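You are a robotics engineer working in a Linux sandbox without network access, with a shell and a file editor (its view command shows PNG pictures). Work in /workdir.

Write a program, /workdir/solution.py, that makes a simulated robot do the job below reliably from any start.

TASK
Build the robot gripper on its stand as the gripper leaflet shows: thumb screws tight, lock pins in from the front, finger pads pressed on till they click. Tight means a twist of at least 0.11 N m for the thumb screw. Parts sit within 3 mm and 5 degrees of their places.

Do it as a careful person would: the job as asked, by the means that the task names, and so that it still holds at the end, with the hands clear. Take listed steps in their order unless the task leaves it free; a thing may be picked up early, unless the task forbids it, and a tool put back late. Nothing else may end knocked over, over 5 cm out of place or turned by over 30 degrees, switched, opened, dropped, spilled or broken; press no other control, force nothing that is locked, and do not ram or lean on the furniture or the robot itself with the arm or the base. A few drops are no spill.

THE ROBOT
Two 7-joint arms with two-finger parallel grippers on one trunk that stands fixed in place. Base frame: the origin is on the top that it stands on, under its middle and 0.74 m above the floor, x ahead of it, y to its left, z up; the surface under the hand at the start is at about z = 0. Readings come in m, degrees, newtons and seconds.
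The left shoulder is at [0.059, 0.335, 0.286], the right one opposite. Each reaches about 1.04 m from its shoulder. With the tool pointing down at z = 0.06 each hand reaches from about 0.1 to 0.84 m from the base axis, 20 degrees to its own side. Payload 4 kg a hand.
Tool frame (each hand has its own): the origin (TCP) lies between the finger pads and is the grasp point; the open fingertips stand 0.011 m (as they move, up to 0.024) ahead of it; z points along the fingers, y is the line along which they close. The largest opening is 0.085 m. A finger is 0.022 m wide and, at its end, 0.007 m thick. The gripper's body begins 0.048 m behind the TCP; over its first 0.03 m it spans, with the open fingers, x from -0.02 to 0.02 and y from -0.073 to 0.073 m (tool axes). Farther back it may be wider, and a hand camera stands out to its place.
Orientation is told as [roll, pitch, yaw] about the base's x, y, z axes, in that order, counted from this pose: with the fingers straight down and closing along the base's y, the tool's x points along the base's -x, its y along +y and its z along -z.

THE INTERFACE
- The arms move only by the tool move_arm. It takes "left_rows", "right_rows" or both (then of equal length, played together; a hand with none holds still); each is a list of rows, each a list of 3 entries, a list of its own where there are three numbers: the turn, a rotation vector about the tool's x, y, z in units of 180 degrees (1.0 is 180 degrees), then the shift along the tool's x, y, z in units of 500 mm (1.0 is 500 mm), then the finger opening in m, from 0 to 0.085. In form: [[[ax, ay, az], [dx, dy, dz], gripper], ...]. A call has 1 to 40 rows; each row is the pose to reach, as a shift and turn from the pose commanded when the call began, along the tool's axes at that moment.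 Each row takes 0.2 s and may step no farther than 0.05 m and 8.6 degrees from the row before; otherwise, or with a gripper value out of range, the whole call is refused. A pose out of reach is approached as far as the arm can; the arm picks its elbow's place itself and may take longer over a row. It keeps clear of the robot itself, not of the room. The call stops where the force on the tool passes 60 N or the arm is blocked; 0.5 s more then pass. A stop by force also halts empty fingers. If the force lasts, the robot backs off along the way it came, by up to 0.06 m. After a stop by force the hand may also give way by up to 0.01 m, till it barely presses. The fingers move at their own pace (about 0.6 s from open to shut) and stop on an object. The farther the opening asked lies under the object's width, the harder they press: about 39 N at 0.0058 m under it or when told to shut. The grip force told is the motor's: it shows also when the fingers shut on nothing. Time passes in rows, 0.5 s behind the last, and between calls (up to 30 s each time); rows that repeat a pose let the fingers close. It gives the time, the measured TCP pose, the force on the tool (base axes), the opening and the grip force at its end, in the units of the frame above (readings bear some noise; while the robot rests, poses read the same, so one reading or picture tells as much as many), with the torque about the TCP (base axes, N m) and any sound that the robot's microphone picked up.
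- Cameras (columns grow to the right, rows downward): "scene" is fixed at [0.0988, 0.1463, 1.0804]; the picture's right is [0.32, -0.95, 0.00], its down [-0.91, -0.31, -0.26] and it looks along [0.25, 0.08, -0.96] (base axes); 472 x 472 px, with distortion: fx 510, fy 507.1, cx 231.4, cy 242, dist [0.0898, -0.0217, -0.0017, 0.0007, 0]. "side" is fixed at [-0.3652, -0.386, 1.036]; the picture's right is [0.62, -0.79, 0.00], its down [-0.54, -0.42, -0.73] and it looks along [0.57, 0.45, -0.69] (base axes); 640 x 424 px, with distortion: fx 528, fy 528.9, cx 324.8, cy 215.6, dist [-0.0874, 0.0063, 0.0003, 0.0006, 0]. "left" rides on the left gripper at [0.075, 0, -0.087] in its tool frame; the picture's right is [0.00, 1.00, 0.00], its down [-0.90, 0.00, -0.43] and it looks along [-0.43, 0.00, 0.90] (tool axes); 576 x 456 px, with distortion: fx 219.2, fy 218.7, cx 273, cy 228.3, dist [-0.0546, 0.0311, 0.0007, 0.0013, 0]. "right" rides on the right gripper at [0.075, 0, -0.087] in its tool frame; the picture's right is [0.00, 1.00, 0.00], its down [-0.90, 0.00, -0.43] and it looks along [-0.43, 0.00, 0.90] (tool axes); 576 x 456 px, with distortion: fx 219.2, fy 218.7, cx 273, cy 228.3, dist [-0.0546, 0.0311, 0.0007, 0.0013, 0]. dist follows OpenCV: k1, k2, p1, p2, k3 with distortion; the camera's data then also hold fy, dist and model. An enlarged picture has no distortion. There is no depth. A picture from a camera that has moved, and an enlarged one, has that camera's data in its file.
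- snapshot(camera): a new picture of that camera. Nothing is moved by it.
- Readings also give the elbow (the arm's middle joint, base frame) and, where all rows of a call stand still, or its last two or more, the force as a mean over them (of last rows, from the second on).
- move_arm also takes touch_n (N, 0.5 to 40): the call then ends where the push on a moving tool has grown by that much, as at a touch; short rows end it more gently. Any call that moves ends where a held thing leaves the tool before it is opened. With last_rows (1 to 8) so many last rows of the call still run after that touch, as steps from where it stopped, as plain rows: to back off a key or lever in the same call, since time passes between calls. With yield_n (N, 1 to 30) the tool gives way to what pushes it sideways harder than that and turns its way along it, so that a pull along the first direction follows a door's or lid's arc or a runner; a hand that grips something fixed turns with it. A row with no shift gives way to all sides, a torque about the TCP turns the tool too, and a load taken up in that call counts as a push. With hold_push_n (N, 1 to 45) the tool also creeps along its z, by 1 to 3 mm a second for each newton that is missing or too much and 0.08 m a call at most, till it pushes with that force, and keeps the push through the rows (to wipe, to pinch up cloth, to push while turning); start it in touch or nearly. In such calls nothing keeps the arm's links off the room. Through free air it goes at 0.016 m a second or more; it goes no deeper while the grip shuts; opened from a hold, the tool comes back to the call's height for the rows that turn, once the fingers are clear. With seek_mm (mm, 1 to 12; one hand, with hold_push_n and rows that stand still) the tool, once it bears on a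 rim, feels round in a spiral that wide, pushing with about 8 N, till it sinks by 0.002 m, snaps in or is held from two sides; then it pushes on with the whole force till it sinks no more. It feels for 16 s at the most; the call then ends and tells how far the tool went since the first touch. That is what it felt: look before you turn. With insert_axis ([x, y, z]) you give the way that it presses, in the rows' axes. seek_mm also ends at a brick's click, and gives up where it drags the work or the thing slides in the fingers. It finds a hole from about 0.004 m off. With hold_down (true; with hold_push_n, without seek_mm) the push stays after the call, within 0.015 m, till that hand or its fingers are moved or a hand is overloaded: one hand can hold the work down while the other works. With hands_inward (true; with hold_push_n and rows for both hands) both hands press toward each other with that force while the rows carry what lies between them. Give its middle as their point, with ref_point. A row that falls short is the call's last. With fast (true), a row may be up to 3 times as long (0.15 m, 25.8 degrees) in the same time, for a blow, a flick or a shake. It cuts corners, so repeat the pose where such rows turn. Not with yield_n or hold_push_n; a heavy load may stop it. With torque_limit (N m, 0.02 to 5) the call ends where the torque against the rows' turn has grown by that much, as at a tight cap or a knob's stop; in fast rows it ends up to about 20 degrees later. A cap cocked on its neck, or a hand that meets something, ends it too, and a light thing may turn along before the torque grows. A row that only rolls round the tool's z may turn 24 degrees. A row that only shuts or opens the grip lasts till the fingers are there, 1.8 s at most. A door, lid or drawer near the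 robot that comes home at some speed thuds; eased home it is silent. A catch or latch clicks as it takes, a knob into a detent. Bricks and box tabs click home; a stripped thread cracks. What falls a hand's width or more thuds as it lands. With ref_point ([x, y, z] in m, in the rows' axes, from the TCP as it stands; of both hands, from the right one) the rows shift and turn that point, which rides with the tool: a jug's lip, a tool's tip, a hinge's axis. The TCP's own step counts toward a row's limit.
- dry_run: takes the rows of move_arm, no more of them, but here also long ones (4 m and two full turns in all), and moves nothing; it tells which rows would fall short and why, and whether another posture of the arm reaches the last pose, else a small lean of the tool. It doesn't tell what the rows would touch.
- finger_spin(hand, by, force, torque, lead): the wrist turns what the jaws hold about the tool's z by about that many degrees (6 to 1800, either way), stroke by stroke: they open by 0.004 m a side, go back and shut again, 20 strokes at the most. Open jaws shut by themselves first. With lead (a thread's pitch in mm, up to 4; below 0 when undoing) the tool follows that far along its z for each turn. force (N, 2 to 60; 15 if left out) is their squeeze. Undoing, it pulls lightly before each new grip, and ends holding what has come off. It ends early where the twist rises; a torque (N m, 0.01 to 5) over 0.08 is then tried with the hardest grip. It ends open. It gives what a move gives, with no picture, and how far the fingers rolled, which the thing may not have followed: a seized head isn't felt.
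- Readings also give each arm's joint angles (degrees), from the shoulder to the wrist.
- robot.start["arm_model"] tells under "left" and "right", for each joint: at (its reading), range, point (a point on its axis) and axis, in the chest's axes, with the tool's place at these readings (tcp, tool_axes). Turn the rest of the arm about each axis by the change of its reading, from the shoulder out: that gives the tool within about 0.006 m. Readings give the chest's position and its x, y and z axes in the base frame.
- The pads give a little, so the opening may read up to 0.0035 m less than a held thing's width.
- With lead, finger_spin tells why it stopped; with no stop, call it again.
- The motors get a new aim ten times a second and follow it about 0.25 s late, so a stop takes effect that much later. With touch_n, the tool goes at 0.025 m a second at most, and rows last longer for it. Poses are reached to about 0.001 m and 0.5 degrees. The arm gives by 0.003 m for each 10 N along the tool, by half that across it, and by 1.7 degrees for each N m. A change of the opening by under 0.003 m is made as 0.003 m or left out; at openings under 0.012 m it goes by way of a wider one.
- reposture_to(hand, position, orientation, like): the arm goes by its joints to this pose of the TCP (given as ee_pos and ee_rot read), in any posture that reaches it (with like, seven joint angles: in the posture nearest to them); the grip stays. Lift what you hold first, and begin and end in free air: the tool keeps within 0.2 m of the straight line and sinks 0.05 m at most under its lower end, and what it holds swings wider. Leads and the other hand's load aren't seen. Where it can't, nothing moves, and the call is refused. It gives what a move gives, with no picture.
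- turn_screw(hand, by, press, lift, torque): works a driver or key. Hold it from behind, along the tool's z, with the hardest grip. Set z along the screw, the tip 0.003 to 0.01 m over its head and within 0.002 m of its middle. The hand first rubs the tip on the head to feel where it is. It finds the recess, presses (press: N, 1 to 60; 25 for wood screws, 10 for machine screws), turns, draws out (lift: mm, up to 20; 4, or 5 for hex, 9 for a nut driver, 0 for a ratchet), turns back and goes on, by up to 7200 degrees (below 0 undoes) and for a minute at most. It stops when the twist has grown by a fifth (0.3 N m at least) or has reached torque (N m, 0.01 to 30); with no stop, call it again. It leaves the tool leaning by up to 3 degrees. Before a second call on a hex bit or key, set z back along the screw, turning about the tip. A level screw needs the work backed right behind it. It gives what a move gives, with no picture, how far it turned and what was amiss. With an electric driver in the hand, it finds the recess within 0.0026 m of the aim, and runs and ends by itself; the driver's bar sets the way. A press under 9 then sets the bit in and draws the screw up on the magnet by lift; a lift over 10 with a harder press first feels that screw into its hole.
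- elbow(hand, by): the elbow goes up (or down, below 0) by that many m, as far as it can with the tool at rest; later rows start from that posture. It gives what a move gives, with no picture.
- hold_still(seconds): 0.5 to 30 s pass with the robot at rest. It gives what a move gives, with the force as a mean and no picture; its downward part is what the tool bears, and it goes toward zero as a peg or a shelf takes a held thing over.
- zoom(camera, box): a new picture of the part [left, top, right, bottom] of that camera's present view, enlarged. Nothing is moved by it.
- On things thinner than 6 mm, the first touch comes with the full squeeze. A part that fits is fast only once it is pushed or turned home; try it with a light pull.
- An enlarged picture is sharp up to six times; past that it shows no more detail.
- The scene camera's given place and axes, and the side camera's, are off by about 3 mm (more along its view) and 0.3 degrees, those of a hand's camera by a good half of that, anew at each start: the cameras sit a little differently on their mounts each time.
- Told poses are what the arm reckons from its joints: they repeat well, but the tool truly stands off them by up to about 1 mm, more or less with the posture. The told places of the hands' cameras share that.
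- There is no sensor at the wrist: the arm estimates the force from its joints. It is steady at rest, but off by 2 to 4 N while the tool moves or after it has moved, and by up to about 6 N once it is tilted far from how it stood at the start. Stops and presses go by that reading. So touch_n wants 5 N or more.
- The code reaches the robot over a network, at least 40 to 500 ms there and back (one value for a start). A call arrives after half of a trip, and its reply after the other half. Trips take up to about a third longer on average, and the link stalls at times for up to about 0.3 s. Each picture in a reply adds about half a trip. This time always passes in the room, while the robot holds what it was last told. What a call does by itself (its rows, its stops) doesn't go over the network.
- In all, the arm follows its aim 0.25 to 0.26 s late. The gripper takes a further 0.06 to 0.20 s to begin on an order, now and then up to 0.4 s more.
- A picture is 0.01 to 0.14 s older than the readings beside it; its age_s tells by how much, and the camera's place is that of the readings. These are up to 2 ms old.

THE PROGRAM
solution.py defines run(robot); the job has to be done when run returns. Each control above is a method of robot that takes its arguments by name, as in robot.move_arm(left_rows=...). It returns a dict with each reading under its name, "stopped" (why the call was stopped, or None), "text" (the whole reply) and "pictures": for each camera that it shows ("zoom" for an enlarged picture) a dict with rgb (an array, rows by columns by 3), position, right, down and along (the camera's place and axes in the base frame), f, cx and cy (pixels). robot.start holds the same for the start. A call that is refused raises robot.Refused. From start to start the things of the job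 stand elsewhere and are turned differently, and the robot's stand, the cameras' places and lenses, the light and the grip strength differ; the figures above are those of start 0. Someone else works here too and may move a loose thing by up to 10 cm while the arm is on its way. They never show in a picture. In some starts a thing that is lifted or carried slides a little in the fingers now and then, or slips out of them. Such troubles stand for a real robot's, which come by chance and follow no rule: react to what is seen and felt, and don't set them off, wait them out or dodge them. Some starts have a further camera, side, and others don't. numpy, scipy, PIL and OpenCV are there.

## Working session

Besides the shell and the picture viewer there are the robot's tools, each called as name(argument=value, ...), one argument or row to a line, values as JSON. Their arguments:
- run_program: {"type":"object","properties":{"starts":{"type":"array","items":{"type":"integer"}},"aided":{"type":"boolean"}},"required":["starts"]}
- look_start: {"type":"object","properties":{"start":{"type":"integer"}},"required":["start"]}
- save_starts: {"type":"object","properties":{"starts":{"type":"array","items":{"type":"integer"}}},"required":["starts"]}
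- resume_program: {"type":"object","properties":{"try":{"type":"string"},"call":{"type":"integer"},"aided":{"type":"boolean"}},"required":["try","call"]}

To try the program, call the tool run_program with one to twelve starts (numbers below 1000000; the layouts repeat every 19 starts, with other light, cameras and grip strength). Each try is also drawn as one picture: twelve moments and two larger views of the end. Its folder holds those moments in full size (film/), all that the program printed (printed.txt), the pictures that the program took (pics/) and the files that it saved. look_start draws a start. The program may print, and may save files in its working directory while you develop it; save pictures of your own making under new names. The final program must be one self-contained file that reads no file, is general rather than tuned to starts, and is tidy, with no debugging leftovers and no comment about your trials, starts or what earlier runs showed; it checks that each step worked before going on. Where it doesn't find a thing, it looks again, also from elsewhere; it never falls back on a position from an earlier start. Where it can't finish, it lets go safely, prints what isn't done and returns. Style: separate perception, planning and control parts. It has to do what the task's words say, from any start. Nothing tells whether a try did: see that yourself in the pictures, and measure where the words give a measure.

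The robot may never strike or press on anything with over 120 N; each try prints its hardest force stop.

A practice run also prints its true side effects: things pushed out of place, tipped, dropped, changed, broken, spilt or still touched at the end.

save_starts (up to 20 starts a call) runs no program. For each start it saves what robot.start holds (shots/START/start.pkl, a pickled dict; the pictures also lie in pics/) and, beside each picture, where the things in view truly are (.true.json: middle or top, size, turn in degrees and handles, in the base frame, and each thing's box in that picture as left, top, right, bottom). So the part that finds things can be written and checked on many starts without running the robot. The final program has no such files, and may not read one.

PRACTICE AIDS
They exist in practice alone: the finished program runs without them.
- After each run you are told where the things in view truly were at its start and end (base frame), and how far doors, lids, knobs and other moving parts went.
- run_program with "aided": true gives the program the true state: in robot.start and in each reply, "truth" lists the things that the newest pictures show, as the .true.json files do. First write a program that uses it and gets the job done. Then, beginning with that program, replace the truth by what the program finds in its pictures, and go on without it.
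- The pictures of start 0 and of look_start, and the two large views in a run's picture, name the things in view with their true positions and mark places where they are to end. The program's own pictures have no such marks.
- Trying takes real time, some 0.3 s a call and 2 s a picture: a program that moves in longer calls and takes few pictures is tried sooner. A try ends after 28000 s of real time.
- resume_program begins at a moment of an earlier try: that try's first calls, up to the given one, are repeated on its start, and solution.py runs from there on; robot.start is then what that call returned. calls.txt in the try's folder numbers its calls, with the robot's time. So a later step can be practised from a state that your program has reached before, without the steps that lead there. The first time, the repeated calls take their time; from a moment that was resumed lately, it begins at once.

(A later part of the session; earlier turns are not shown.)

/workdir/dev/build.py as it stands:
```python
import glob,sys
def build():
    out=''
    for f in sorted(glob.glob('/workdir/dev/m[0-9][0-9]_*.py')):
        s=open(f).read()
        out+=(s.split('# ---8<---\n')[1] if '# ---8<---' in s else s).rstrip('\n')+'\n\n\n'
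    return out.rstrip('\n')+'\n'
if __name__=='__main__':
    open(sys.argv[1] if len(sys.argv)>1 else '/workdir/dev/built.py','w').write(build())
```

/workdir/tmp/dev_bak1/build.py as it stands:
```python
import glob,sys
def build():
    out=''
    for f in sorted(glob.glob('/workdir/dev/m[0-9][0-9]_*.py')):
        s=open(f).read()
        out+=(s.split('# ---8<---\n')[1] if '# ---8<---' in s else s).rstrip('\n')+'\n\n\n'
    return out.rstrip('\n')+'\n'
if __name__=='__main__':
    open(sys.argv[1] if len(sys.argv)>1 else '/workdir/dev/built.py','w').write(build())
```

resume_program(
  try="024_start0",
  call=573,
)

```text
start 0: the program ran to its end; ended at 1745 s after 138 calls; force stops 0; side effects: none; picture: runs/026_start0/film.png
truly, at the start (base frame, m): jaw rack middle [0.533, 0.571, 0.018], turned 80.0 degrees; gripper finger middle [0.327, 0.562, 0.042], turned -77.0 degrees; lock pin middle [0.209, 0.519, 0.026], turned -77.0 degrees; jaw sensor middle [0.299, 0.375, 0.033], turned -77.0 degrees; jaw rack middle [0.29, 0.257, 0.019], turned 115.0 degrees; gripper finger middle [0.415, 0.092, 0.042], turned 45.0 degrees; lock pin middle [0.309, 0.07, 0.026], turned -91.0 degrees; jaw sensor middle [0.363, -0.092, 0.033], turned -91.0 degrees; jaw pinion middle [0.228, 0.676, 0.012], turned -72.0 degrees; gripper cover middle [0.428, -0.043, 0.019], turned -91.0 degrees; wrist camera middle [0.223, -0.012, 0.01], turned 179.0 degrees; finger pad middle [0.232, 0.372, 0.019], turned -77.0 degrees; thumb screw middle [0.288, 0.426, 0.027], turned 103.0 degrees; finger pad middle [0.302, -0.098, 0.019], turned 65.0 degrees; thumb screw middle [0.364, -0.04, 0.027], turned 89.0 degrees; right parts board middle [0.36, -0.01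, 0.018], turned -91.0 degrees
truly, at the end (base frame, m): jaw rack middle [0.365, 0.254, 0.076], turned 90.0 degrees; gripper finger middle [0.359, 0.233, 0.109], turned 90.0 degrees; lock pin middle [0.352, 0.227, 0.085], turned -90.0 degrees; jaw sensor middle [0.325, 0.322, 0.069], turned 90.0 degrees; jaw rack middle [0.351, 0.268, 0.076], turned -91.0 degrees; gripper finger middle [0.358, 0.289, 0.109], turned -92.0 degrees; lock pin middle [0.351, 0.295, 0.085], turned -91.0 degrees; jaw sensor middle [0.325, 0.198, 0.069], turned 90.0 degrees; jaw pinion middle [0.358, 0.26, 0.07], turned -176.0 degrees; gripper cover middle [0.358, 0.261, 0.073], turned -90.0 degrees; wrist camera middle [0.32, 0.26, 0.063], turned -90.0 degrees; finger pad middle [0.358, 0.28, 0.138], turned -93.0 degrees; thumb screw middle [0.358, 0.324, 0.081], turned -69.0 degrees; finger pad middle [0.359, 0.243, 0.136], turned -90.0 degrees; thumb screw middle [0.358, 0.196, 0.081], turned 68.0 degrees
calls 711 cpu 14
```

```bash
cd /workdir; ls; ls dev; wc -l dev/m??_*.py; ls runs | tail -5; cat dev/sol; cat dev/devrun.py
```

```text
dev
mont.py
pics
runs
shots
show.py
solution.py
start0
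tmp
__pycache__
build.py
data.py
devrun.py
dims.py
ed.py
harness.py
lg
m00_base.py
m10_solid.py
m11_parts.py
m12_kinds.py
m20_view.py
m21_search.py
m22_scene.py
m30_kin.py
m31_room.py
m32_motion.py
m33_grasp.py
m40_arm.py
m41_hands.py
m42_handle.py
m50_job.py
meas.py
old_solid.py
old_view.py
ov
raw
sol
xl.py
    87 dev/m00_base.py
   193 dev/m10_solid.py
   150 dev/m11_parts.py
   113 dev/m12_kinds.py
   195 dev/m20_view.py
   226 dev/m21_search.py
   269 dev/m22_scene.py
   100 dev/m30_kin.py
    82 dev/m31_room.py
   158 dev/m32_motion.py
   311 dev/m33_grasp.py
   142 dev/m40_arm.py
   155 dev/m41_hands.py
   241 dev/m42_handle.py
   153 dev/m50_job.py
  2575 total
022_start0
023_start0
024_start0
025_start0
026_start0
#!/bin/bash
# usage: sol 'args for devrun.run'
printf "import sys; sys.path.insert(0,'/workdir/dev')\nimport devrun\ndef run(robot): devrun.run(robot,$1)\n" > /workdir/solution.py
"""dev only: runs the built program with logging, overlays, cached scenes and saved states"""
import os; os.environ['OPENBLAS_NUM_THREADS']='1'
import sys,re,json,pickle,time,io,traceback,importlib.util
sys.path.insert(0,'/workdir/dev')
import build; from harness import *
def load(name='built.py'):
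    src=build.build(); spec=importlib.util.spec_from_loader('built',None); B=importlib.util.module_from_spec(spec)
    open(name,'w').write(src); sys.modules['built']=B; exec(compile(src,os.path.abspath(name),'exec'),B.__dict__); return B
def named(B): return {id(v):k for k,v in B.__dict__.items() if isinstance(v,(B.Kind,B.Shape))}
def save(B,job,robot,path):
    names=named(B)
    class P(pickle.Pickler):
        def persistent_id(s,o):
            if o is robot: return 'robot'
            if isinstance(o,(B.Relief,B.Site,B.Hold)): return 'none'
            if isinstance(o,dict) and 'pictures' in o and o['pictures']: return ('reading',{k:v for k,v in o.items() if k not in('pictures','truth')})
            return names.get(id(o))
    with open(path,'wb') as f: P(f).dump(job)
def restore(B,robot,path):
    class U(pickle.Unpickler):
        def persistent_load(s,p): return p[1] if isinstance(p,tuple) else robot if p=='robot' else None if p=='none' else getattr(B,p)
    return U(open(path,'rb')).load()
def fmt(x):
    if isinstance(x,np.ndarray) and x.shape==(4,4):
        from scipy.spatial.transform import Rotation
        return '<'+' '.join(f'{v*1000:.2f}' for v in x[:3,3])+' | '+' '.join(f'{v:.1f}' for v in Rotation.from_matrix(x[:3,:3]).as_rotvec(degrees=True))+'>'
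    if isinstance(x,(float,np.floating)): return f'{x:.4g}'
    return str(x)
def dumper(B,robot):
    import cv2
    names=named(B); os.makedirs('dump',exist_ok=True); count=[0]
    class P(pickle.Pickler):
        def persistent_id(s,o):
            if isinstance(o,B.View): return ('view',o.n)
            if isinstance(o,B.Shape) and id(o) not in names and hasattr(o,'tenths'): return ('hand',o.tenths)
            return names.get(id(o))
    hs=B._hand_shape
    def hand(t): s=hs(t); s.tenths=t; return s
    B._hand_shape=hand
    def dump(tag,views,data):
        for v in views:
            if not os.path.exists(f'dump/view{v.n}.pkl'):
                with open(f'dump/view{v.n}.pkl','wb') as f: P(f).dump((cv2.imencode('.png',v.rgb)[1],v.f,v.centre,v.camera,v.blockers))
        count[0]+=1
        with open(f'dump/{views[-1].n:04d}_{count[0]:04d}_{tag}.pkl','wb') as f: P(f).dump(data)
    return dump
def undump(B,path):
    import cv2
    d=os.path.dirname(path)
    class U(pickle.Unpickler):
        def persistent_load(s,p):
            if not isinstance(p,tuple): return getattr(B,p)
            if p[0]=='hand': return B._hand_shape(p[1])
            png,f,c,cam,bl=U(open(f'{d}/view{p[1]}.pkl','rb')).load(); rgb=cv2.imdecode(png,1)
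            v=B.View({'rgb':rgb,'f':f,'cx':c[0],'cy':c[1]},cam,bl); v.rgb=rgb; v.n=p[1]; return v
    return U(open(path,'rb')).load()
def instrument(B,robot,overlays=True):
    dump=dumper(B,robot) if overlays else lambda *a:None
    import cv2
    B.note=lambda *w: robot.say('  *',*map(fmt,w))
    init=B.View.__init__
    def vinit(s,picture,*a,**k): init(s,picture,*a,**k); s.n=robot.n; s.rgb=picture['rgb'] if overlays else None
    B.View.__init__=vinit
    os.makedirs('ov',exist_ok=True)
    def overlay(shape,T,views,tag):
        if not overlays: return
        v=views[-1]; im=v.rgb[...,::-1].copy(); eye=B.place(B.inverse(T),v.eye); p,a,w=shape.outline(eye,shape.edges_facing(eye)); P=B.place(T,p); P=P[v.open_to(P)]
        for q in v.project(P)[0]: cv2.circle(im,(int(q[0]*16),int(q[1]*16)),13,(255,0,255),-1,cv2.LINE_AA,4)
        cv2.putText(im,f'{v.n} {tag}',(4,16),0,0.55,(0,255,255),1,cv2.LINE_AA); cv2.imwrite(f'ov/{v.n:04d}_{tag.split()[0]}.jpg',im)
    m=B.Scene.measure
    def measure(s,shape,T,views,*a,**k):
        f=m(s,shape,T,views,*a,**k); name=next((x.name for x in B.STEPS if x.shape is shape),'housing').split()[-1]
        robot.say(f'  . {name} n={len(views)} e={f.edges:.2f} p={f.paint:.2f} s={f.seen:.2f} by',fmt(B.inverse(T)@f.pose)); overlay(shape,f.pose,views,f'{name} {f.score:.2f}')
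        dump(name,views,dict(shape=shape,T=T,views=views,args=a[:1],found=f.pose,others=[(x,P) for x,P in s.near(B.place(T,shape.middle),shape.radius+0.08,a[1] if len(a)>1 else ()) if P is not T])); return f
    B.Scene.measure=measure
    ch=B.Handling.check_hold
    def check_hold(s,*a,**k):
        before,old=s.hold,s.held; pic=s._picture; got=[]
        s._picture=lambda: (got.append(pic()),got[-1])[1]
        try: ch(s,*a,**k)
        finally: del s._picture
        d=B.apart(s.held,old); h=got[-1]
        if not s.seen or d[0]>1e-9: robot.say('  . held',None if not s.seen else fmt(s.held@B.inverse(old))+(' True' if d[0]>0.001 or d[1]>2 else ''))
        overlay(s.kind.shape,h.tool@s.held,[h.view],'held')
        dump('held_'+s.kind.name.split()[-1],[before.view,h.view],dict(kind=s.kind,before=before,hold=h,expected=old,result=s.held,seen=s.seen))
    B.Handling.check_hold=check_hold
    mf=B.Scene.misfit
    def misfit(s,part,number,views):
        r=mf(s,part,number,views); name=part.kind.name.split()[-1]
        for v in views: overlay(part.kind.shape,part.pose,[v],f'misfit {name}')
        dump('misfit_'+name,views,dict(kind=part.kind,number=number,views=views,scene=s,part=part)); return r
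    B.Scene.misfit=misfit
    B.print=lambda *a: (print(*a),robot.say('!!',*a))
    pl=B.Transfers.plan
    def plan(s,part,*a,**k):
        t=time.process_time(); r=pl(s,part,*a,**k); v,w=r[:2]
        robot.say(f'== plan {part.kind.name} {v.hand} w={v.width*1000:.1f} tilt {B.angle(v.tool[:3,2],-B.Z):.0f}>{B.angle(w.tool[:3,2],-B.Z):.0f} to={'bench' if r[2] is None else 'seat' if r[2].push else 'holder'} grip',fmt(v.grip),f'{time.process_time()-t:.1f}s'); return r
    B.Transfers.plan=plan
def run(robot,cached=True,until=None,overlays=True,resume=None):
    B=load(); start=int(re.search(r'start(\d+)',os.getcwd()).group(1)); t0=time.process_time()
    first=int(re.search(r'state_(\d+)',resume).group(1)) if resume else 0
    robot=Proxy(robot,first); instrument(B,robot,overlays)
    job=restore(B,robot,resume) if resume else B.Job(robot)
    if not hasattr(job,'astray'): job.astray=[]
    if resume:
        job.handling=None
        for a in job.shop.arms.values(): a.snaps=0
    class Enough(BaseException): pass
    fp=B.Job.fit_part
    def fit_part(s,kind,number,*a,**k):
        if until and (kind.name,number)==until: raise Enough
        save(B,s,robot,f'state_{robot.n}.pkl'); robot.say(f'==== {kind.name} {number} (state_{robot.n}) cpu {time.process_time()-t0:.0f}')
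        return fp(s,kind,number,*a,**k)
    B.Job.fit_part=fit_part
    def prepare(s):
        if resume: s.shop.motions.furnish(s.scene); return
        sc=s.scene
        for a in s.shop.arms.values(): a.calibrate()
        sc.housing,sc.leaflet,sc.boards,P=pickle.load(open(f'/workdir/tmp/scene{start%19}.pkl','rb')); sc.parts=[B.Part(B.STEPS[k],T) for k,T in P]
        s.shop.motions.furnish(sc)
    if cached or resume: B.Job.prepare=prepare
    try:
        if hasattr(job,'work'): job.work()
        else: job.prepare(); job.build()
    except Enough: pass
    except Exception: print(traceback.format_exc()[-900:]); robot.say(traceback.format_exc())
    print(f'calls {robot.n} cpu {time.process_time()-t0:.0f}')
```

```bash
cd /workdir; cat dev/m00_base.py dev/m10_solid.py
```

```text
"""Builds the robot gripper on its stand, step by step as its leaflet shows.

The file has five parts: geometry and the shapes of the things, perception
(finding those shapes in pictures), planning (grasps, postures, paths), control
(the robot's calls) and the job itself. Poses are 4 x 4 matrices in the base
frame and lengths are in metres, unless a name or a comment says otherwise.
"""
import copy
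import functools
import itertools

import cv2
import numpy as np
from scipy.spatial import ConvexHull
from scipy.spatial.transform import Rotation

cv2.setNumThreads(1)

# ============================================================================
# Geometry
# ============================================================================

MM = 0.001
X, Y, Z = np.eye(3)
HANDS = ("left", "right")
TOOL_DOWN = np.diag([-1.0, 1.0, -1.0])


def note(*words):
    pass


def unit(v):
    v = np.asarray(v, float)
    return v / np.maximum(np.linalg.norm(v, axis=-1, keepdims=True), 1e-12)


def turn(axis, degrees):
    return Rotation.from_rotvec(unit(axis) * np.radians(degrees)).as_matrix()


def pose(position=(0, 0, 0), rotation=None):
    T = np.eye(4)
    T[:3, 3] = position
    if rotation is not None:
        T[:3, :3] = rotation
    return T


def inverse(T):
    return pose(-T[:3, :3].T @ T[:3, 3], T[:3, :3].T)


def place(T, points):
    return np.asarray(points) @ T[:3, :3].T + T[:3, 3]


def shifted(T, offset):
    """The pose moved by an offset given in the base frame."""
    return pose(T[:3, 3] + offset, T[:3, :3])


def rotvec(R):
    return Rotation.from_matrix(R).as_rotvec()


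def angle(a, b):
    return np.degrees(np.arccos(np.clip(unit(a) @ unit(b), -1, 1)))


def apart(A, B):
    """Distance and angle (degrees) between two poses."""
    return (np.linalg.norm(A[:3, 3] - B[:3, 3]),
            np.degrees(np.linalg.norm(rotvec(A[:3, :3].T @ B[:3, :3]))))


def between(A, B, share):
    spin = Rotation.from_rotvec(rotvec(A[:3, :3].T @ B[:3, :3]) * share).as_matrix()
    return pose(A[:3, 3] + (B[:3, 3] - A[:3, 3]) * share, A[:3, :3] @ spin)


def heading(v):
    return np.degrees(np.arctan2(v[1], v[0]))


def wrap(degrees):
    return (degrees + 180) % 360 - 180
from m00_base import *
# ---8<---
# ============================================================================
# Shapes
# ============================================================================

PAINTS = ("steel", "white", "dark", "red", "orange", "yellow", "brass", "green")


def block(x, y, z):
    """Corners of a box; a single number is a size centred on zero."""
    spans = [(-s / 2, s / 2) if np.isscalar(s) else s for s in (x, y, z)]
    return np.array(list(itertools.product(*spans)), float)


def lathe(*rings, at=(0, 0), sides=24):
    """Corners of a round body about z from its rings, each (diameter, z)."""
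    a = np.arange(sides) * 2 * np.pi / sides
    return np.vstack([np.c_[at[0] + d / 2 * np.cos(a), at[1] + d / 2 * np.sin(a), np.full(sides, z)]
                      for d, z in rings])


def rod(diameter, z, at=(0, 0)):
    return lathe((diameter, z[0]), (diameter, z[1]), at=at)


def cross_rod(diameter, y, at):
    """Corners of a cylinder along y, at a place given as (x, z)."""
    return rod(diameter, y, at)[:, [0, 2, 1]]


def directions(count):
    """Directions spread evenly over the sphere."""
    n = np.arange(count) + 0.5
    z, a = 1 - 2 * n / count, n * np.pi * (3 - np.sqrt(5))
    return np.c_[np.sqrt(1 - z * z) * np.cos(a), np.sqrt(1 - z * z) * np.sin(a), z]


class Solid:
    """A convex body from corners in mm; with the paint "hole" it cuts the bodies listed before it."""

    def __init__(self, corners, paint, rounding=0.0):
        self.corners, self.paint, self.rounding = np.array(corners, float) * MM, paint, rounding * MM
        hull = ConvexHull(self.corners)
        self.planes = hull.equations[np.unique(hull.equations.round(5), axis=0, return_index=True)[1]]
        self.triangles, self.normals = self.corners[hull.simplices], hull.equations[:, :3]
        self.neighbours = hull.neighbors

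    def depth(self, points):
        """How far points lie inside the solid (below zero: outside)."""
        return -(points @ self.planes[:, :3].T + self.planes[:, 3]).max(-1)

    def ridges(self, spacing):
        """Points along the edges, with direction, both faces' normals and the length each stands for."""
        face, corner = np.nonzero((self.neighbours > np.arange(len(self.normals))[:, None])
                                  & (np.einsum("fi,fki->fk", self.normals, self.normals[self.neighbours]) < 0.9999))
        a, b = (self.triangles[face, (corner + k) % 3] for k in (1, 2))
        length = np.linalg.norm(b - a, axis=1)
        count = np.maximum(1, np.round(length / spacing - 0.01)).astype(int)
        share = np.concatenate([(np.arange(n) + 0.5) / n for n in count])[:, None]
        n = np.repeat(np.arange(len(face)), count)
        return np.c_[a[n] + (b - a)[n] * share, unit(b - a)[n], self.normals[face][n],
                     self.normals[self.neighbours[face, corner]][n], (length / count)[n]]

    def skin(self, spacing):
        """Points spread over the faces, with their normals."""
        a, b, c = self.triangles.swapaxes(0, 1)
        area = np.linalg.norm(np.cross(b - a, c - a), axis=1) / 2
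        steps = np.arange(max(2, int(area.sum() / spacing ** 2))) + 0.5
        face = np.searchsorted(np.cumsum(area), steps / len(steps) * area.sum())
        u, v = np.sqrt(steps * 0.7548777 % 1)[:, None], (steps * 0.5698403 % 1)[:, None]
        return a[face] * (1 - u) + (b[face] * (1 - v) + c[face] * v) * u, self.normals[face]

    def crossing(self, starts, rays, grow):
        """Where along rays (0 at their starts, 1 at their ends) they enter and leave the solid."""
        height = starts @ self.planes[:, :3].T + self.planes[:, 3] - grow
        slope = rays @ self.planes[:, :3].T
        at = -height / np.where(np.abs(slope) < 1e-12, 1e-12, slope)
        return (np.where(slope <= -1e-12, at, 0).max(1, initial=0),
                np.where(slope > -1e-12, at, 1).min(1, initial=1))


class Shape:
    """A rigid thing made of solids and holes, with the edges and paints that a camera sees of it.

    A ribbed thing shows lines that aren't its edges, so its contour counts only where the colour changes.
    """

    SIGHTS = directions(400)
    EDGE_MARKS, PAINT_MARKS = 72, 24

    def __init__(self, pieces, spacing=1.2, ribbed=False):
        self.pieces, self.spacing, self.ribbed = pieces, spacing * MM, ribbed
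        self.solids = [s for s in pieces if s.paint != "hole"]
        self.corners = np.vstack([s.corners for s in self.solids])
        self.middle = (self.corners.min(0) + self.corners.max(0)) / 2
        self.radius = np.linalg.norm(self.corners - self.middle, axis=1).max()
        self._marks = {}

    def filled(self, points, margin=0.0):
        inside = np.zeros(points.shape[:-1], bool)
        for piece in self.pieces:
            within = piece.depth(points) > (margin if piece.paint == "hole" else -margin)
            inside = inside & ~within if piece.paint == "hole" else inside | within
        return inside

    def edges(self):
        """Rows of: point, direction, two normals, length, rounding, is smooth, can be a contour."""
        rows = []
        a = (np.arange(8) + 0.5)[:, None, None] * np.pi / 4
        for piece in self.pieces:
            e = piece.ridges(self.spacing)
            ring = np.cos(a) * e[:, 6:9] + np.sin(a) * np.cross(e[:, 3:6], e[:, 6:9])
            share = self.filled(e[:, :3] + 0.1 * MM * ring).sum(0)
            smooth = np.sum(e[:, 6:9] * e[:, 9:12], 1) > 0.9
            outer = (share > 0) & (share < 4)
            inlay = piece.paint != "hole" and not any(
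                s is not piece and s.paint == piece.paint and (s.depth(piece.corners) > -0.1 * MM).any()
                for s in self.solids)
            keep = np.where(smooth, (share > 0) & (share <= 4) & (piece.paint != "hole"),
                            (share > 0) & (share < 8) & ((share != 4) | inlay))
            rows.append(np.c_[e, np.where(outer, piece.rounding, 0), smooth, outer | smooth][keep])
        return np.vstack(rows)

    def skin(self):
        """Rows of: a point on the surface, its normal and its paint."""
        rows = []
        for solid in self.solids:
            points, normals = solid.skin(self.radius / 12)
            bare = self.filled(points - 0.1 * MM * normals) & ~self.filled(points + 0.1 * MM * normals)
            rows.append(np.c_[points, normals, np.full(len(points), PAINTS.index(solid.paint))][bare])
        return np.vstack(rows)

    def hides(self, points, eye):
        """Which points the shape hides from an eye; both are in the shape's frame."""
        rays = eye - points
        nearest = np.clip(np.sum((self.middle - points) * rays, 1) / np.sum(rays * rays, 1), 0, 1)
        near = np.linalg.norm(points + nearest[:, None] * rays - self.middle, axis=1) < self.radius
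        hidden = np.zeros(len(points), bool)
        if near.any():
            starts, rays, gaps = points[near], rays[near], []
            for piece in reversed(self.pieces):
                if piece.paint == "hole":
                    gaps.append(piece.crossing(starts, rays, 0.05 * MM))
                    continue
                enter, leave = piece.crossing(starts, rays, -0.05 * MM)
                blocked = enter < leave
                for begin, end in gaps:
                    blocked &= (begin > enter) | (end < leave)
                hidden[near] |= blocked
        return hidden

    def edges_facing(self, eye):
        """The numbers of the edge points that an eye sees."""
        rays = eye - self.edges[:, :3]
        first, second = (np.sum(self.edges[:, k:k + 3] * rays, 1) > 0 for k in (6, 9))
        chosen = np.flatnonzero((first != second) | (self.edges[:, 14] == 0))
        return chosen[~self.hides(self.edges[chosen, :3], eye)]

    def on_contour(self, eye, chosen):
        e = self.edges[chosen]
        first, second = (np.sum(e[:, k:k + 3] * (eye - e[:, :3]), 1) for k in (6, 9))
        return (first * second < 0) & (e[:, 15] > 0)

    def outline(self, eye, chosen):
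        """Where those edges appear to the eye, with their directions and weights."""
        e = self.edges[chosen]
        point, along, first, second, rounding = e[:, :3], e[:, 3:6], e[:, 6:9], e[:, 9:12], e[:, 13:14]
        ray, out, contour = unit(eye - point), unit(first + second), self.on_contour(eye, chosen)
        across = np.cross(along, ray)
        rim = unit(across) * np.sign(np.sum(across * out, 1))[:, None]
        core = point - rounding * (first + second) / (1 + np.sum(first * second, 1))[:, None]
        weight = e[:, 12] / MM * np.linalg.norm(across, axis=1) * np.where(contour, 1.0, 0.4)
        return core + rounding * np.where(contour[:, None], rim, out), along, weight

    def marks(self, sights):
        """For each line of sight a fixed number of edge and paint points: rows of point, direction, paint."""
        nearest = np.argmax(sights @ self.SIGHTS.T, -1)
        for n in set(nearest) - set(self._marks):
            eye = self.middle + self.SIGHTS[n] * 0.4
            points, along, weight = self.outline(eye, self.edges_facing(eye))
            skin = self.skin[~self.hides(self.skin[:, :3], eye)]
            shown = np.abs(skin[:, 3:6] @ self.SIGHTS[n])
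            self._marks[n] = np.vstack([
                np.c_[points, along, -np.ones(len(points))][sample_evenly(weight, self.EDGE_MARKS)],
                skin[sample_evenly(shown, self.PAINT_MARKS)]]).astype(np.float32)
        return np.array([self._marks[n] for n in nearest])


def sample_evenly(weights, count):
    return np.searchsorted(np.cumsum(weights), (np.arange(count) + 0.5) / count * weights.sum())
```

```bash
cd /workdir; cat dev/m11_parts.py dev/m12_kinds.py
```

```text
from m10_solid import *
# ---8<---
def housing_shape():
    """The housing on its stand: origin in the middle of its top, x to the right, y to the back."""
    pieces = [Solid(block(148, 54, (-33.3, 0)), "dark", 1.4),
              Solid(block(101, 44.6, (-11.8, 0)), "hole"),
              Solid(block(100.9, 44.5, (-12.5, -11.75)), "steel"),
              Solid(lathe((5.9, -12), (5.9, -0.3), (4.3, 0.5)), "steel"),
              Solid(block(120, 90, (-70, -62.3)), "steel", 1.0),
              Solid(block(25.4, (-40.6, -27), (-28.6, -9.8)), "steel", 0.4),
              Solid(block(18.5, (-37.25, -28.65), (-26.5, -9.8)), "hole")]
    for x in (-1, 1):
        pieces += [Solid(rod(10.6, (-3, 0), (64 * x, 0)), "brass"),
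                   Solid(rod(5.6, (-12, 0), (64 * x, 0)), "hole"),
                   Solid(block(19.5, (-41.45, -27), (-28.6, -9.8)) + 62 * x * X, "steel", 0.4),
                   Solid(block(12.6, (-38.2, -27.6), (-25, -9.8)) + 62 * x * X, "hole")]
    return Shape(pieces, 2.2)


def board_shape():
    """A parts board with the block for its pin and the bar for its screw and sensor."""
    return Shape([Solid(block(240, 200, (0, 8)), "white", 0.3),
                  Solid(block(21.6, 23.8, (8, 36)) + [-79, -46, 0], "white", 0.3),
                  Solid(block(81.3, 23.8, (8, 19)) + [55, 4, 0], "white", 0.3)], 3.0)


def cradle_shape():
    """What the cover's board has besides: an empty socket and the cover's rails."""
    return Shape([Solid(block(31.8, 19.6, (8, 21.5)) - 60 * Y, "white", 0.3),
                  Solid(block(19, 9, (8, 21.5)) - 60 * Y, "hole"),
                  *[Solid(block(8, 50, (8, 16)) + [x, 68, 0], "white") for x in (-30, 90)]], 2.0)


def leaflet_shape(*profile):
    """The leaflet, or a part of it, from its side's corners: origin in the middle of its front foot."""
    return Shape([Solid([(x, y, z) for x in (-210, 210) for y, z in profile], "white")], 6.0)


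def pinion_shape():
    tooth = np.array([(r, side * width / 2, z) for r, width in ((9.3, 3.0), (11.5, 3.3), (13.7, 1.1))
                      for side in (-1, 1) for z in (0, 11)])
    return Shape([Solid(rod(19.3, (0, 11)), "brass"),
                  *[Solid(tooth @ turn(Z, a).T, "brass") for a in range(0, 360, 30)],
                  Solid(lathe((14, 11), (14, 23.3), (12.6, 24)), "brass"),
                  Solid(rod(6.4, (0, 24)), "hole")])


def rack_shape():
    """A rack: origin under its post, the bar along x."""
    tooth = np.array([(side * width / 2, y, z) for width, y in ((5.2, -14.6), (1.3, -10.3))
                      for side in (-1, 1) for z in (0, 11.5)])
    return Shape([Solid(block((-8.9, 62.9), (-21.7, -14.6), (0, 11.5)), "steel", 0.3),
                  Solid(block((-8.9, 8.9), (-14.6, 7.9), (0, 11.5)), "steel", 0.3),
                  *[Solid(tooth + (13 + 2 * np.pi * n) * X, "steel") for n in range(8)],
                  Solid(block(11.9, 15.9, (11.5, 35.8)), "steel", 0.8),
                  Solid(cross_rod(5.4, (-7.95, 7.95), (0, 26.7)), "hole")])


def cover_shape():
    pieces = [Solid(block(148, 54, (0, 4.8)), "green", 1.0), Solid(rod(14.35, (0, 4.8)), "hole")]
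    for x in (-1, 1):
        pieces += [Solid(rod(6.4, (0, 4.8), (64 * x, 0)), "hole"),
                   Solid(block((22.65 * x, 47.3 * x), 16.6, (0, 4.8)), "hole")]
    return Shape(pieces, 2.0)


def screw_shape():
    return Shape([Solid(rod(5.8, (0, 11)), "steel"), Solid(rod(11, (11, 22.3)), "steel"),
                  Solid(lathe((18, 22.3), (19.9, 23.3), (19.9, 34), (18, 35)), "dark")], 1.0)


def finger_shape():
    """A finger: origin under its socket, cranked toward x."""
    shank = np.vstack([block(19.6, 18.8, (24.3, 24.4)), block((8.4, 21.5), 18.8, (45, 50.2))])
    return Shape([Solid(block(22, 25.8, (0, 24.4)), "steel", 1.8), Solid(shank, "steel", 0.5),
                  Solid(block((11, 18.9), 13.9, (50.2, 68.3)), "steel", 1.4),
                  Solid(block(12.5, 16.5, (0, 19)), "hole"),
                  Solid(cross_rod(5.4, (-12.9, 12.9), (0, 9.5)), "hole")])


def pin_shape():
    """A lock pin: origin under its head, which is up."""
    return Shape([Solid(lathe((2.9, -27), (5, -24.5), (5, 0)), "steel"),
                  Solid(lathe((10.8, 0), (12.8, 1), (12.8, 14.6), (11.9, 15.65), (9.8, 16.1)), "red")], 1.0)


def pad_shape():
    return Shape([Solid(block(14.7, 20.9, (0, 22)), "orange", 1.8), Solid(block(8, 14, (0, 18)), "hole")], 1.0, True)


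def sensor_shape():
    return Shape([Solid(block(12, 10, (0, 40)), "yellow", 1.2), Solid(rod(7.5, (40, 49)), "steel")], 1.0)


def camera_shape():
    """The wrist camera: origin under its body, the plug toward y."""
    return Shape([Solid(block(43.7, 19.9, (0, 21.8)), "dark", 1.8),
                  Solid(block(17.9, (1, 9), (-16, 0)), "steel", 0.5),
                  *[Solid(rod(12, (21.8, 22.6), (x, -0.2)), "steel") for x in (-12, 12)]])


def fingertip(opening):
    """How far the fingertips stand ahead of the TCP."""
    return np.sqrt(0.0575 ** 2 - (opening / 2 - 0.0057) ** 2) - 0.033


def pad_solids(opening):
    """The hand's two pads, in the tool's frame."""
    half, tip, a = opening / 2 / MM, fingertip(opening) / MM, np.radians(np.arange(0, 91, 15))
    rim = [(x * (6 + 5 * np.cos(t)), tip - 5 + 5 * np.sin(t)) for x in (-1, 1) for t in a]
    rim += [(-11, tip - 37.4), (11, tip - 37.4)]
    return [Solid([(x, side * (half + y), z) for x, z in rim for y in (0, 6.65)], "dark") for side in (-1, 1)]


def linkage_solids(opening):
    """The backs of the pads and the links that carry them."""
    half, tip = opening / 2 / MM, fingertip(opening) / MM
    joint, pivot = np.array([half + 7.5, tip - 44.5]), np.array([13.2, -77.5])
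    swing = np.arctan2(*(joint - pivot)) - np.arctan2(37, 44)
    crank = np.array([30.6, -83.5]) + 31.7 * np.array([np.cos(swing + 0.12), -np.sin(swing + 0.12)])
    knuckle = joint + [18, -6.5]
    a = np.radians(np.arange(0, 360, 45))

    def link(*ends):
        return np.array([(x, y + 6.3 * np.cos(t), z + 6.3 * np.sin(t))
                         for (y, z), wide in ends for x in (-wide, wide) for t in a])

    bodies = [block(14.5, (half + 6.65, half + 13.4), (tip - 45, tip - 6.3)), link((joint, 14.5), (pivot, 19.5)),
              link((joint, 8), (knuckle, 8)), link((knuckle, 14.5), (crank, 14.5))]
    return [Solid(body * [1, side, 1], "dark") for body in bodies for side in (-1, 1)]


def palm_solids():
    """The rigid parts of the hand: palm, body, a box, the camera and its pod."""
    return [Solid(np.vstack([block(34, 40, (-50, -49)), block(36, 84, (-92, -82))]), "dark"),
            Solid(lathe((76, -92), (80, -150), (86, -200), sides=12), "dark"),
            Solid(block((-62, -35), 36, (-113, -72)), "dark"),
            Solid(block((35, 95), 28, (-120, -88)), "dark"),
            Solid(block((35, 86), 92, (-172, -132)), "steel")]


@functools.lru_cache(maxsize=64)
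def _hand_shape(tenths):
    opening = tenths * MM / 10
    return Shape(pad_solids(opening) + linkage_solids(opening) + palm_solids()[:2])


def hand_shape(opening):
    """What a hand's camera sees of that hand."""
    return _hand_shape(round(opening / MM * 10))
from m11_parts import *
# ---8<---
class Kind:
    """A kind of part: its shape, where it may be gripped and where it belongs.

    Every part goes in along its own -z. turns: how many times it matches itself round z.
    pinches: (box in mm, closing axis, cost). seats: its places, seen from the housing.
    host: the kind that receives it. travel: how far it goes in (mm). push: the force for that.
    falls: the last bit of that way (mm), which it may go by its weight; snaps: the bit that takes the force.
    """

    def __init__(self, name, shape, turns, pinches, seats, host, travel, push, falls=0, snaps=0):
        self.name, self.shape, self.turns, self.pinches, self.seats = name, shape, turns, pinches, seats
        self.host, self.travel, self.push, self.falls, self.snaps = host, travel * MM, push, falls * MM, snaps * MM
        self.likenesses = np.array([pose(rotation=turn(Z, 360 * n / turns)) for n in range(turns)])

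    def rests(self):
        """The ways it can lie on a flat top: (its up direction, the angle at which it tips), upright first."""
        low, high = self.shape.corners.min(0), self.shape.corners.max(0)
        cloud = low + (high - low) * np.random.default_rng(0).random((20000, 3))
        weight = cloud[self.shape.filled(cloud)].mean(0) * ([0, 0, 1] if self.turns > 1 else 1)
        planes, found = Solid(self.shape.corners / MM, "steel").planes, []
        heights = -(planes[:, :3] @ weight + planes[:, 3])
        for normal, height in zip(planes[:, :3], heights):
            lean = planes[:, :3] @ normal
            room = (heights - height * lean) / np.sqrt(np.maximum(1 - lean ** 2, 1e-12))
            tips = np.degrees(np.arctan2(room[lean < 0.9999].min(), height))
            if tips > 2 and all(angle(S[:3, :3] @ -normal, up) > 12 for S in self.likenesses for up, _ in found):
                found.append((-normal, tips))
        return sorted(found, key=lambda rest: (rest[0][2] < 0.99, -rest[1]))

    def ways_to_lie(self):
        """Up directions in three groups: the usual ones, the other steady ones, and all the rest."""
        usual = [up for up, tips in self.rests
                 if self.turns > 2 or tips > 0.9 * max(t for _, t in self.rests) or (up[2] > 0.99 and tips > 10)]
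        ups = [*usual, *[up for up, _ in self.rests if all(up is not other for other in usual)]]
        for up in directions(70):
            if all(angle(S[:3, :3] @ up, other) > 14 for S in self.likenesses for other in ups):
                ups.append(up)
        return usual, ups[len(usual):len(self.rests)], ups[len(self.rests):]

    def levelled(self, T, within=4):
        """The pose turned to lie exactly in one of the steady ways, if it nearly does."""
        ups = [T[:3, :3] @ S[:3, :3] @ up for up, _ in self.rests for S in self.likenesses]
        up, middle = max(ups, key=lambda v: v[2]), place(T, self.shape.middle)
        spin = Rotation.align_vectors([Z], [up])[0].as_matrix()
        return pose(middle + spin @ (T[:3, 3] - middle), spin @ T[:3, :3]) if angle(up, Z) < within else None

    def lying(self, up, yaw=0.0, at=(0, 0, 0)):
        """Its pose when it lies with that direction up, its middle over a point of the top."""
        R = turn(Z, yaw) @ Rotation.align_vectors([Z], [up])[0].as_matrix()
        middle = R @ self.shape.middle
        return pose(np.array(at) - [middle[0], middle[1], (self.shape.corners @ R.T)[:, 2].min()], R)

    def most_like(self, T, other):
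        """The one of a pose's likenesses that is turned least from another pose."""
        if self.turns >= 24:
            x = T[:3, :3].T @ other[:3, 0]
            return T @ pose(rotation=turn(Z, heading(x)))
        return min(T @ self.likenesses, key=lambda S: apart(S, other)[1])


def seat(x, y, z, yaw=0):
    return pose(np.array([x, y, z]) * MM, turn(Z, yaw))


def seat_pair(x, y, z):
    """A seat on the left and its mirror image, turned by half a turn."""
    return [seat(-x, y, z), seat(x, y, z, 180)]


HOUSING, BOARD, CRADLE = housing_shape(), board_shape(), cradle_shape()
HOLDERS = Shape(BOARD.pieces[1:])
LEAFLET = leaflet_shape((0, 0), (134, 265), (193, 0))
LOWEST_PANELS = leaflet_shape((0, 0), (45.5, 90), (46.5, 90), (1, 0))
HOUSING_TOP = 0.07

PINION = Kind("pinion", pinion_shape(), 12,
              [((14, 3, (11, 23.3)), 0, 0), ((27, 3, (0, 11)), 0, 2)],
              [seat(0, 0, -11.8)], None, 12.5, 8)
RACK = Kind("rack", rack_shape(), 1,
            [((11.9, 15, (11.5, 35)), 0, 0), ((11, 15.9, (11.5, 35)), 1, 0.5)],
            seat_pair(35, 0, -11.8), None, 12, 8)
COVER = Kind("cover", cover_shape(), 2,
             [(((x - 11, x + 11), 54, (0, 4.8)), 1, abs(x) / 40) for x in (0, -30, 30)],
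             [seat(0, 0, 0)], None, 24, 8, 6)
SCREW = Kind("thumb screw", screw_shape(), 24,
             [((19.9, 3, (23, 34.5)), 0, 0)],
             seat_pair(64, 0, -6.2), COVER, 11, 5, 5)
FINGER = Kind("finger", finger_shape(), 1,
              [(((2, 21), 18.8, (36, 50)), 1, 0), (((11, 18.9), 13, (50.2, 67.5)), 0, 0.5),
               ((20, 25.8, (2, 23)), 1, 1)],
              seat_pair(35, 0, 5.3), RACK, 19, 10)
PIN = Kind("lock pin", pin_shape(), 24,
           [((12.8, 3, (1, 15)), 0, 0)],
           [seat(x, -13, 14.85) @ pose(rotation=turn(X, 90)) for x in (-35, 35)], FINGER, 27, 9, snaps=3)
PAD = Kind("finger pad", pad_shape(), 2,
           [((14.7, 18, (2, 20.5)), 0, 0), ((12, 20.9, (2, 20.5)), 1, 0.2)],
           seat_pair(20.05, 0, 55.5), FINGER, 18, 32, snaps=3)
SENSOR = Kind("sensor", sensor_shape(), 2,
              [((12, 8, (20, 39)), 0, 0), ((10, 10, (20, 39)), 1, 0.3)],
              seat_pair(62, -32.9, -24.7), None, 15, 8)
CAMERA = Kind("wrist camera", camera_shape(), 1,
              [((43.7, 17, (2, 20)), 0, 0), ((40, 19.9, (2, 20)), 1, 0.5),
               ((17.9, (1.5, 8.5), (-15, -1)), 0, 1.5), *[((x, 17, (0, 22.2)), 2, 2) for x in ((-21, -10), (10, 21))]],
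              [seat(0, -37.9, -9.8)], None, 16, 8)
STEPS = (PINION, RACK, COVER, SCREW, FINGER, PIN, PAD, SENSOR, CAMERA)
JAW_PARTS, PITCH_RADIUS = (RACK, FINGER, PIN, PAD), 0.012
HOLDER_SEATS = {PIN: seat(-79, -58, 25.8) @ pose(rotation=turn(X, 90.9)), SCREW: seat(30, 4, 9.5),
                SENSOR: seat(82, 4, 8), COVER: seat(30, 68, 16)}
CRADLE_SEATS = [seat(0, -65, 24), seat(0, -55, 24, 180)]
```

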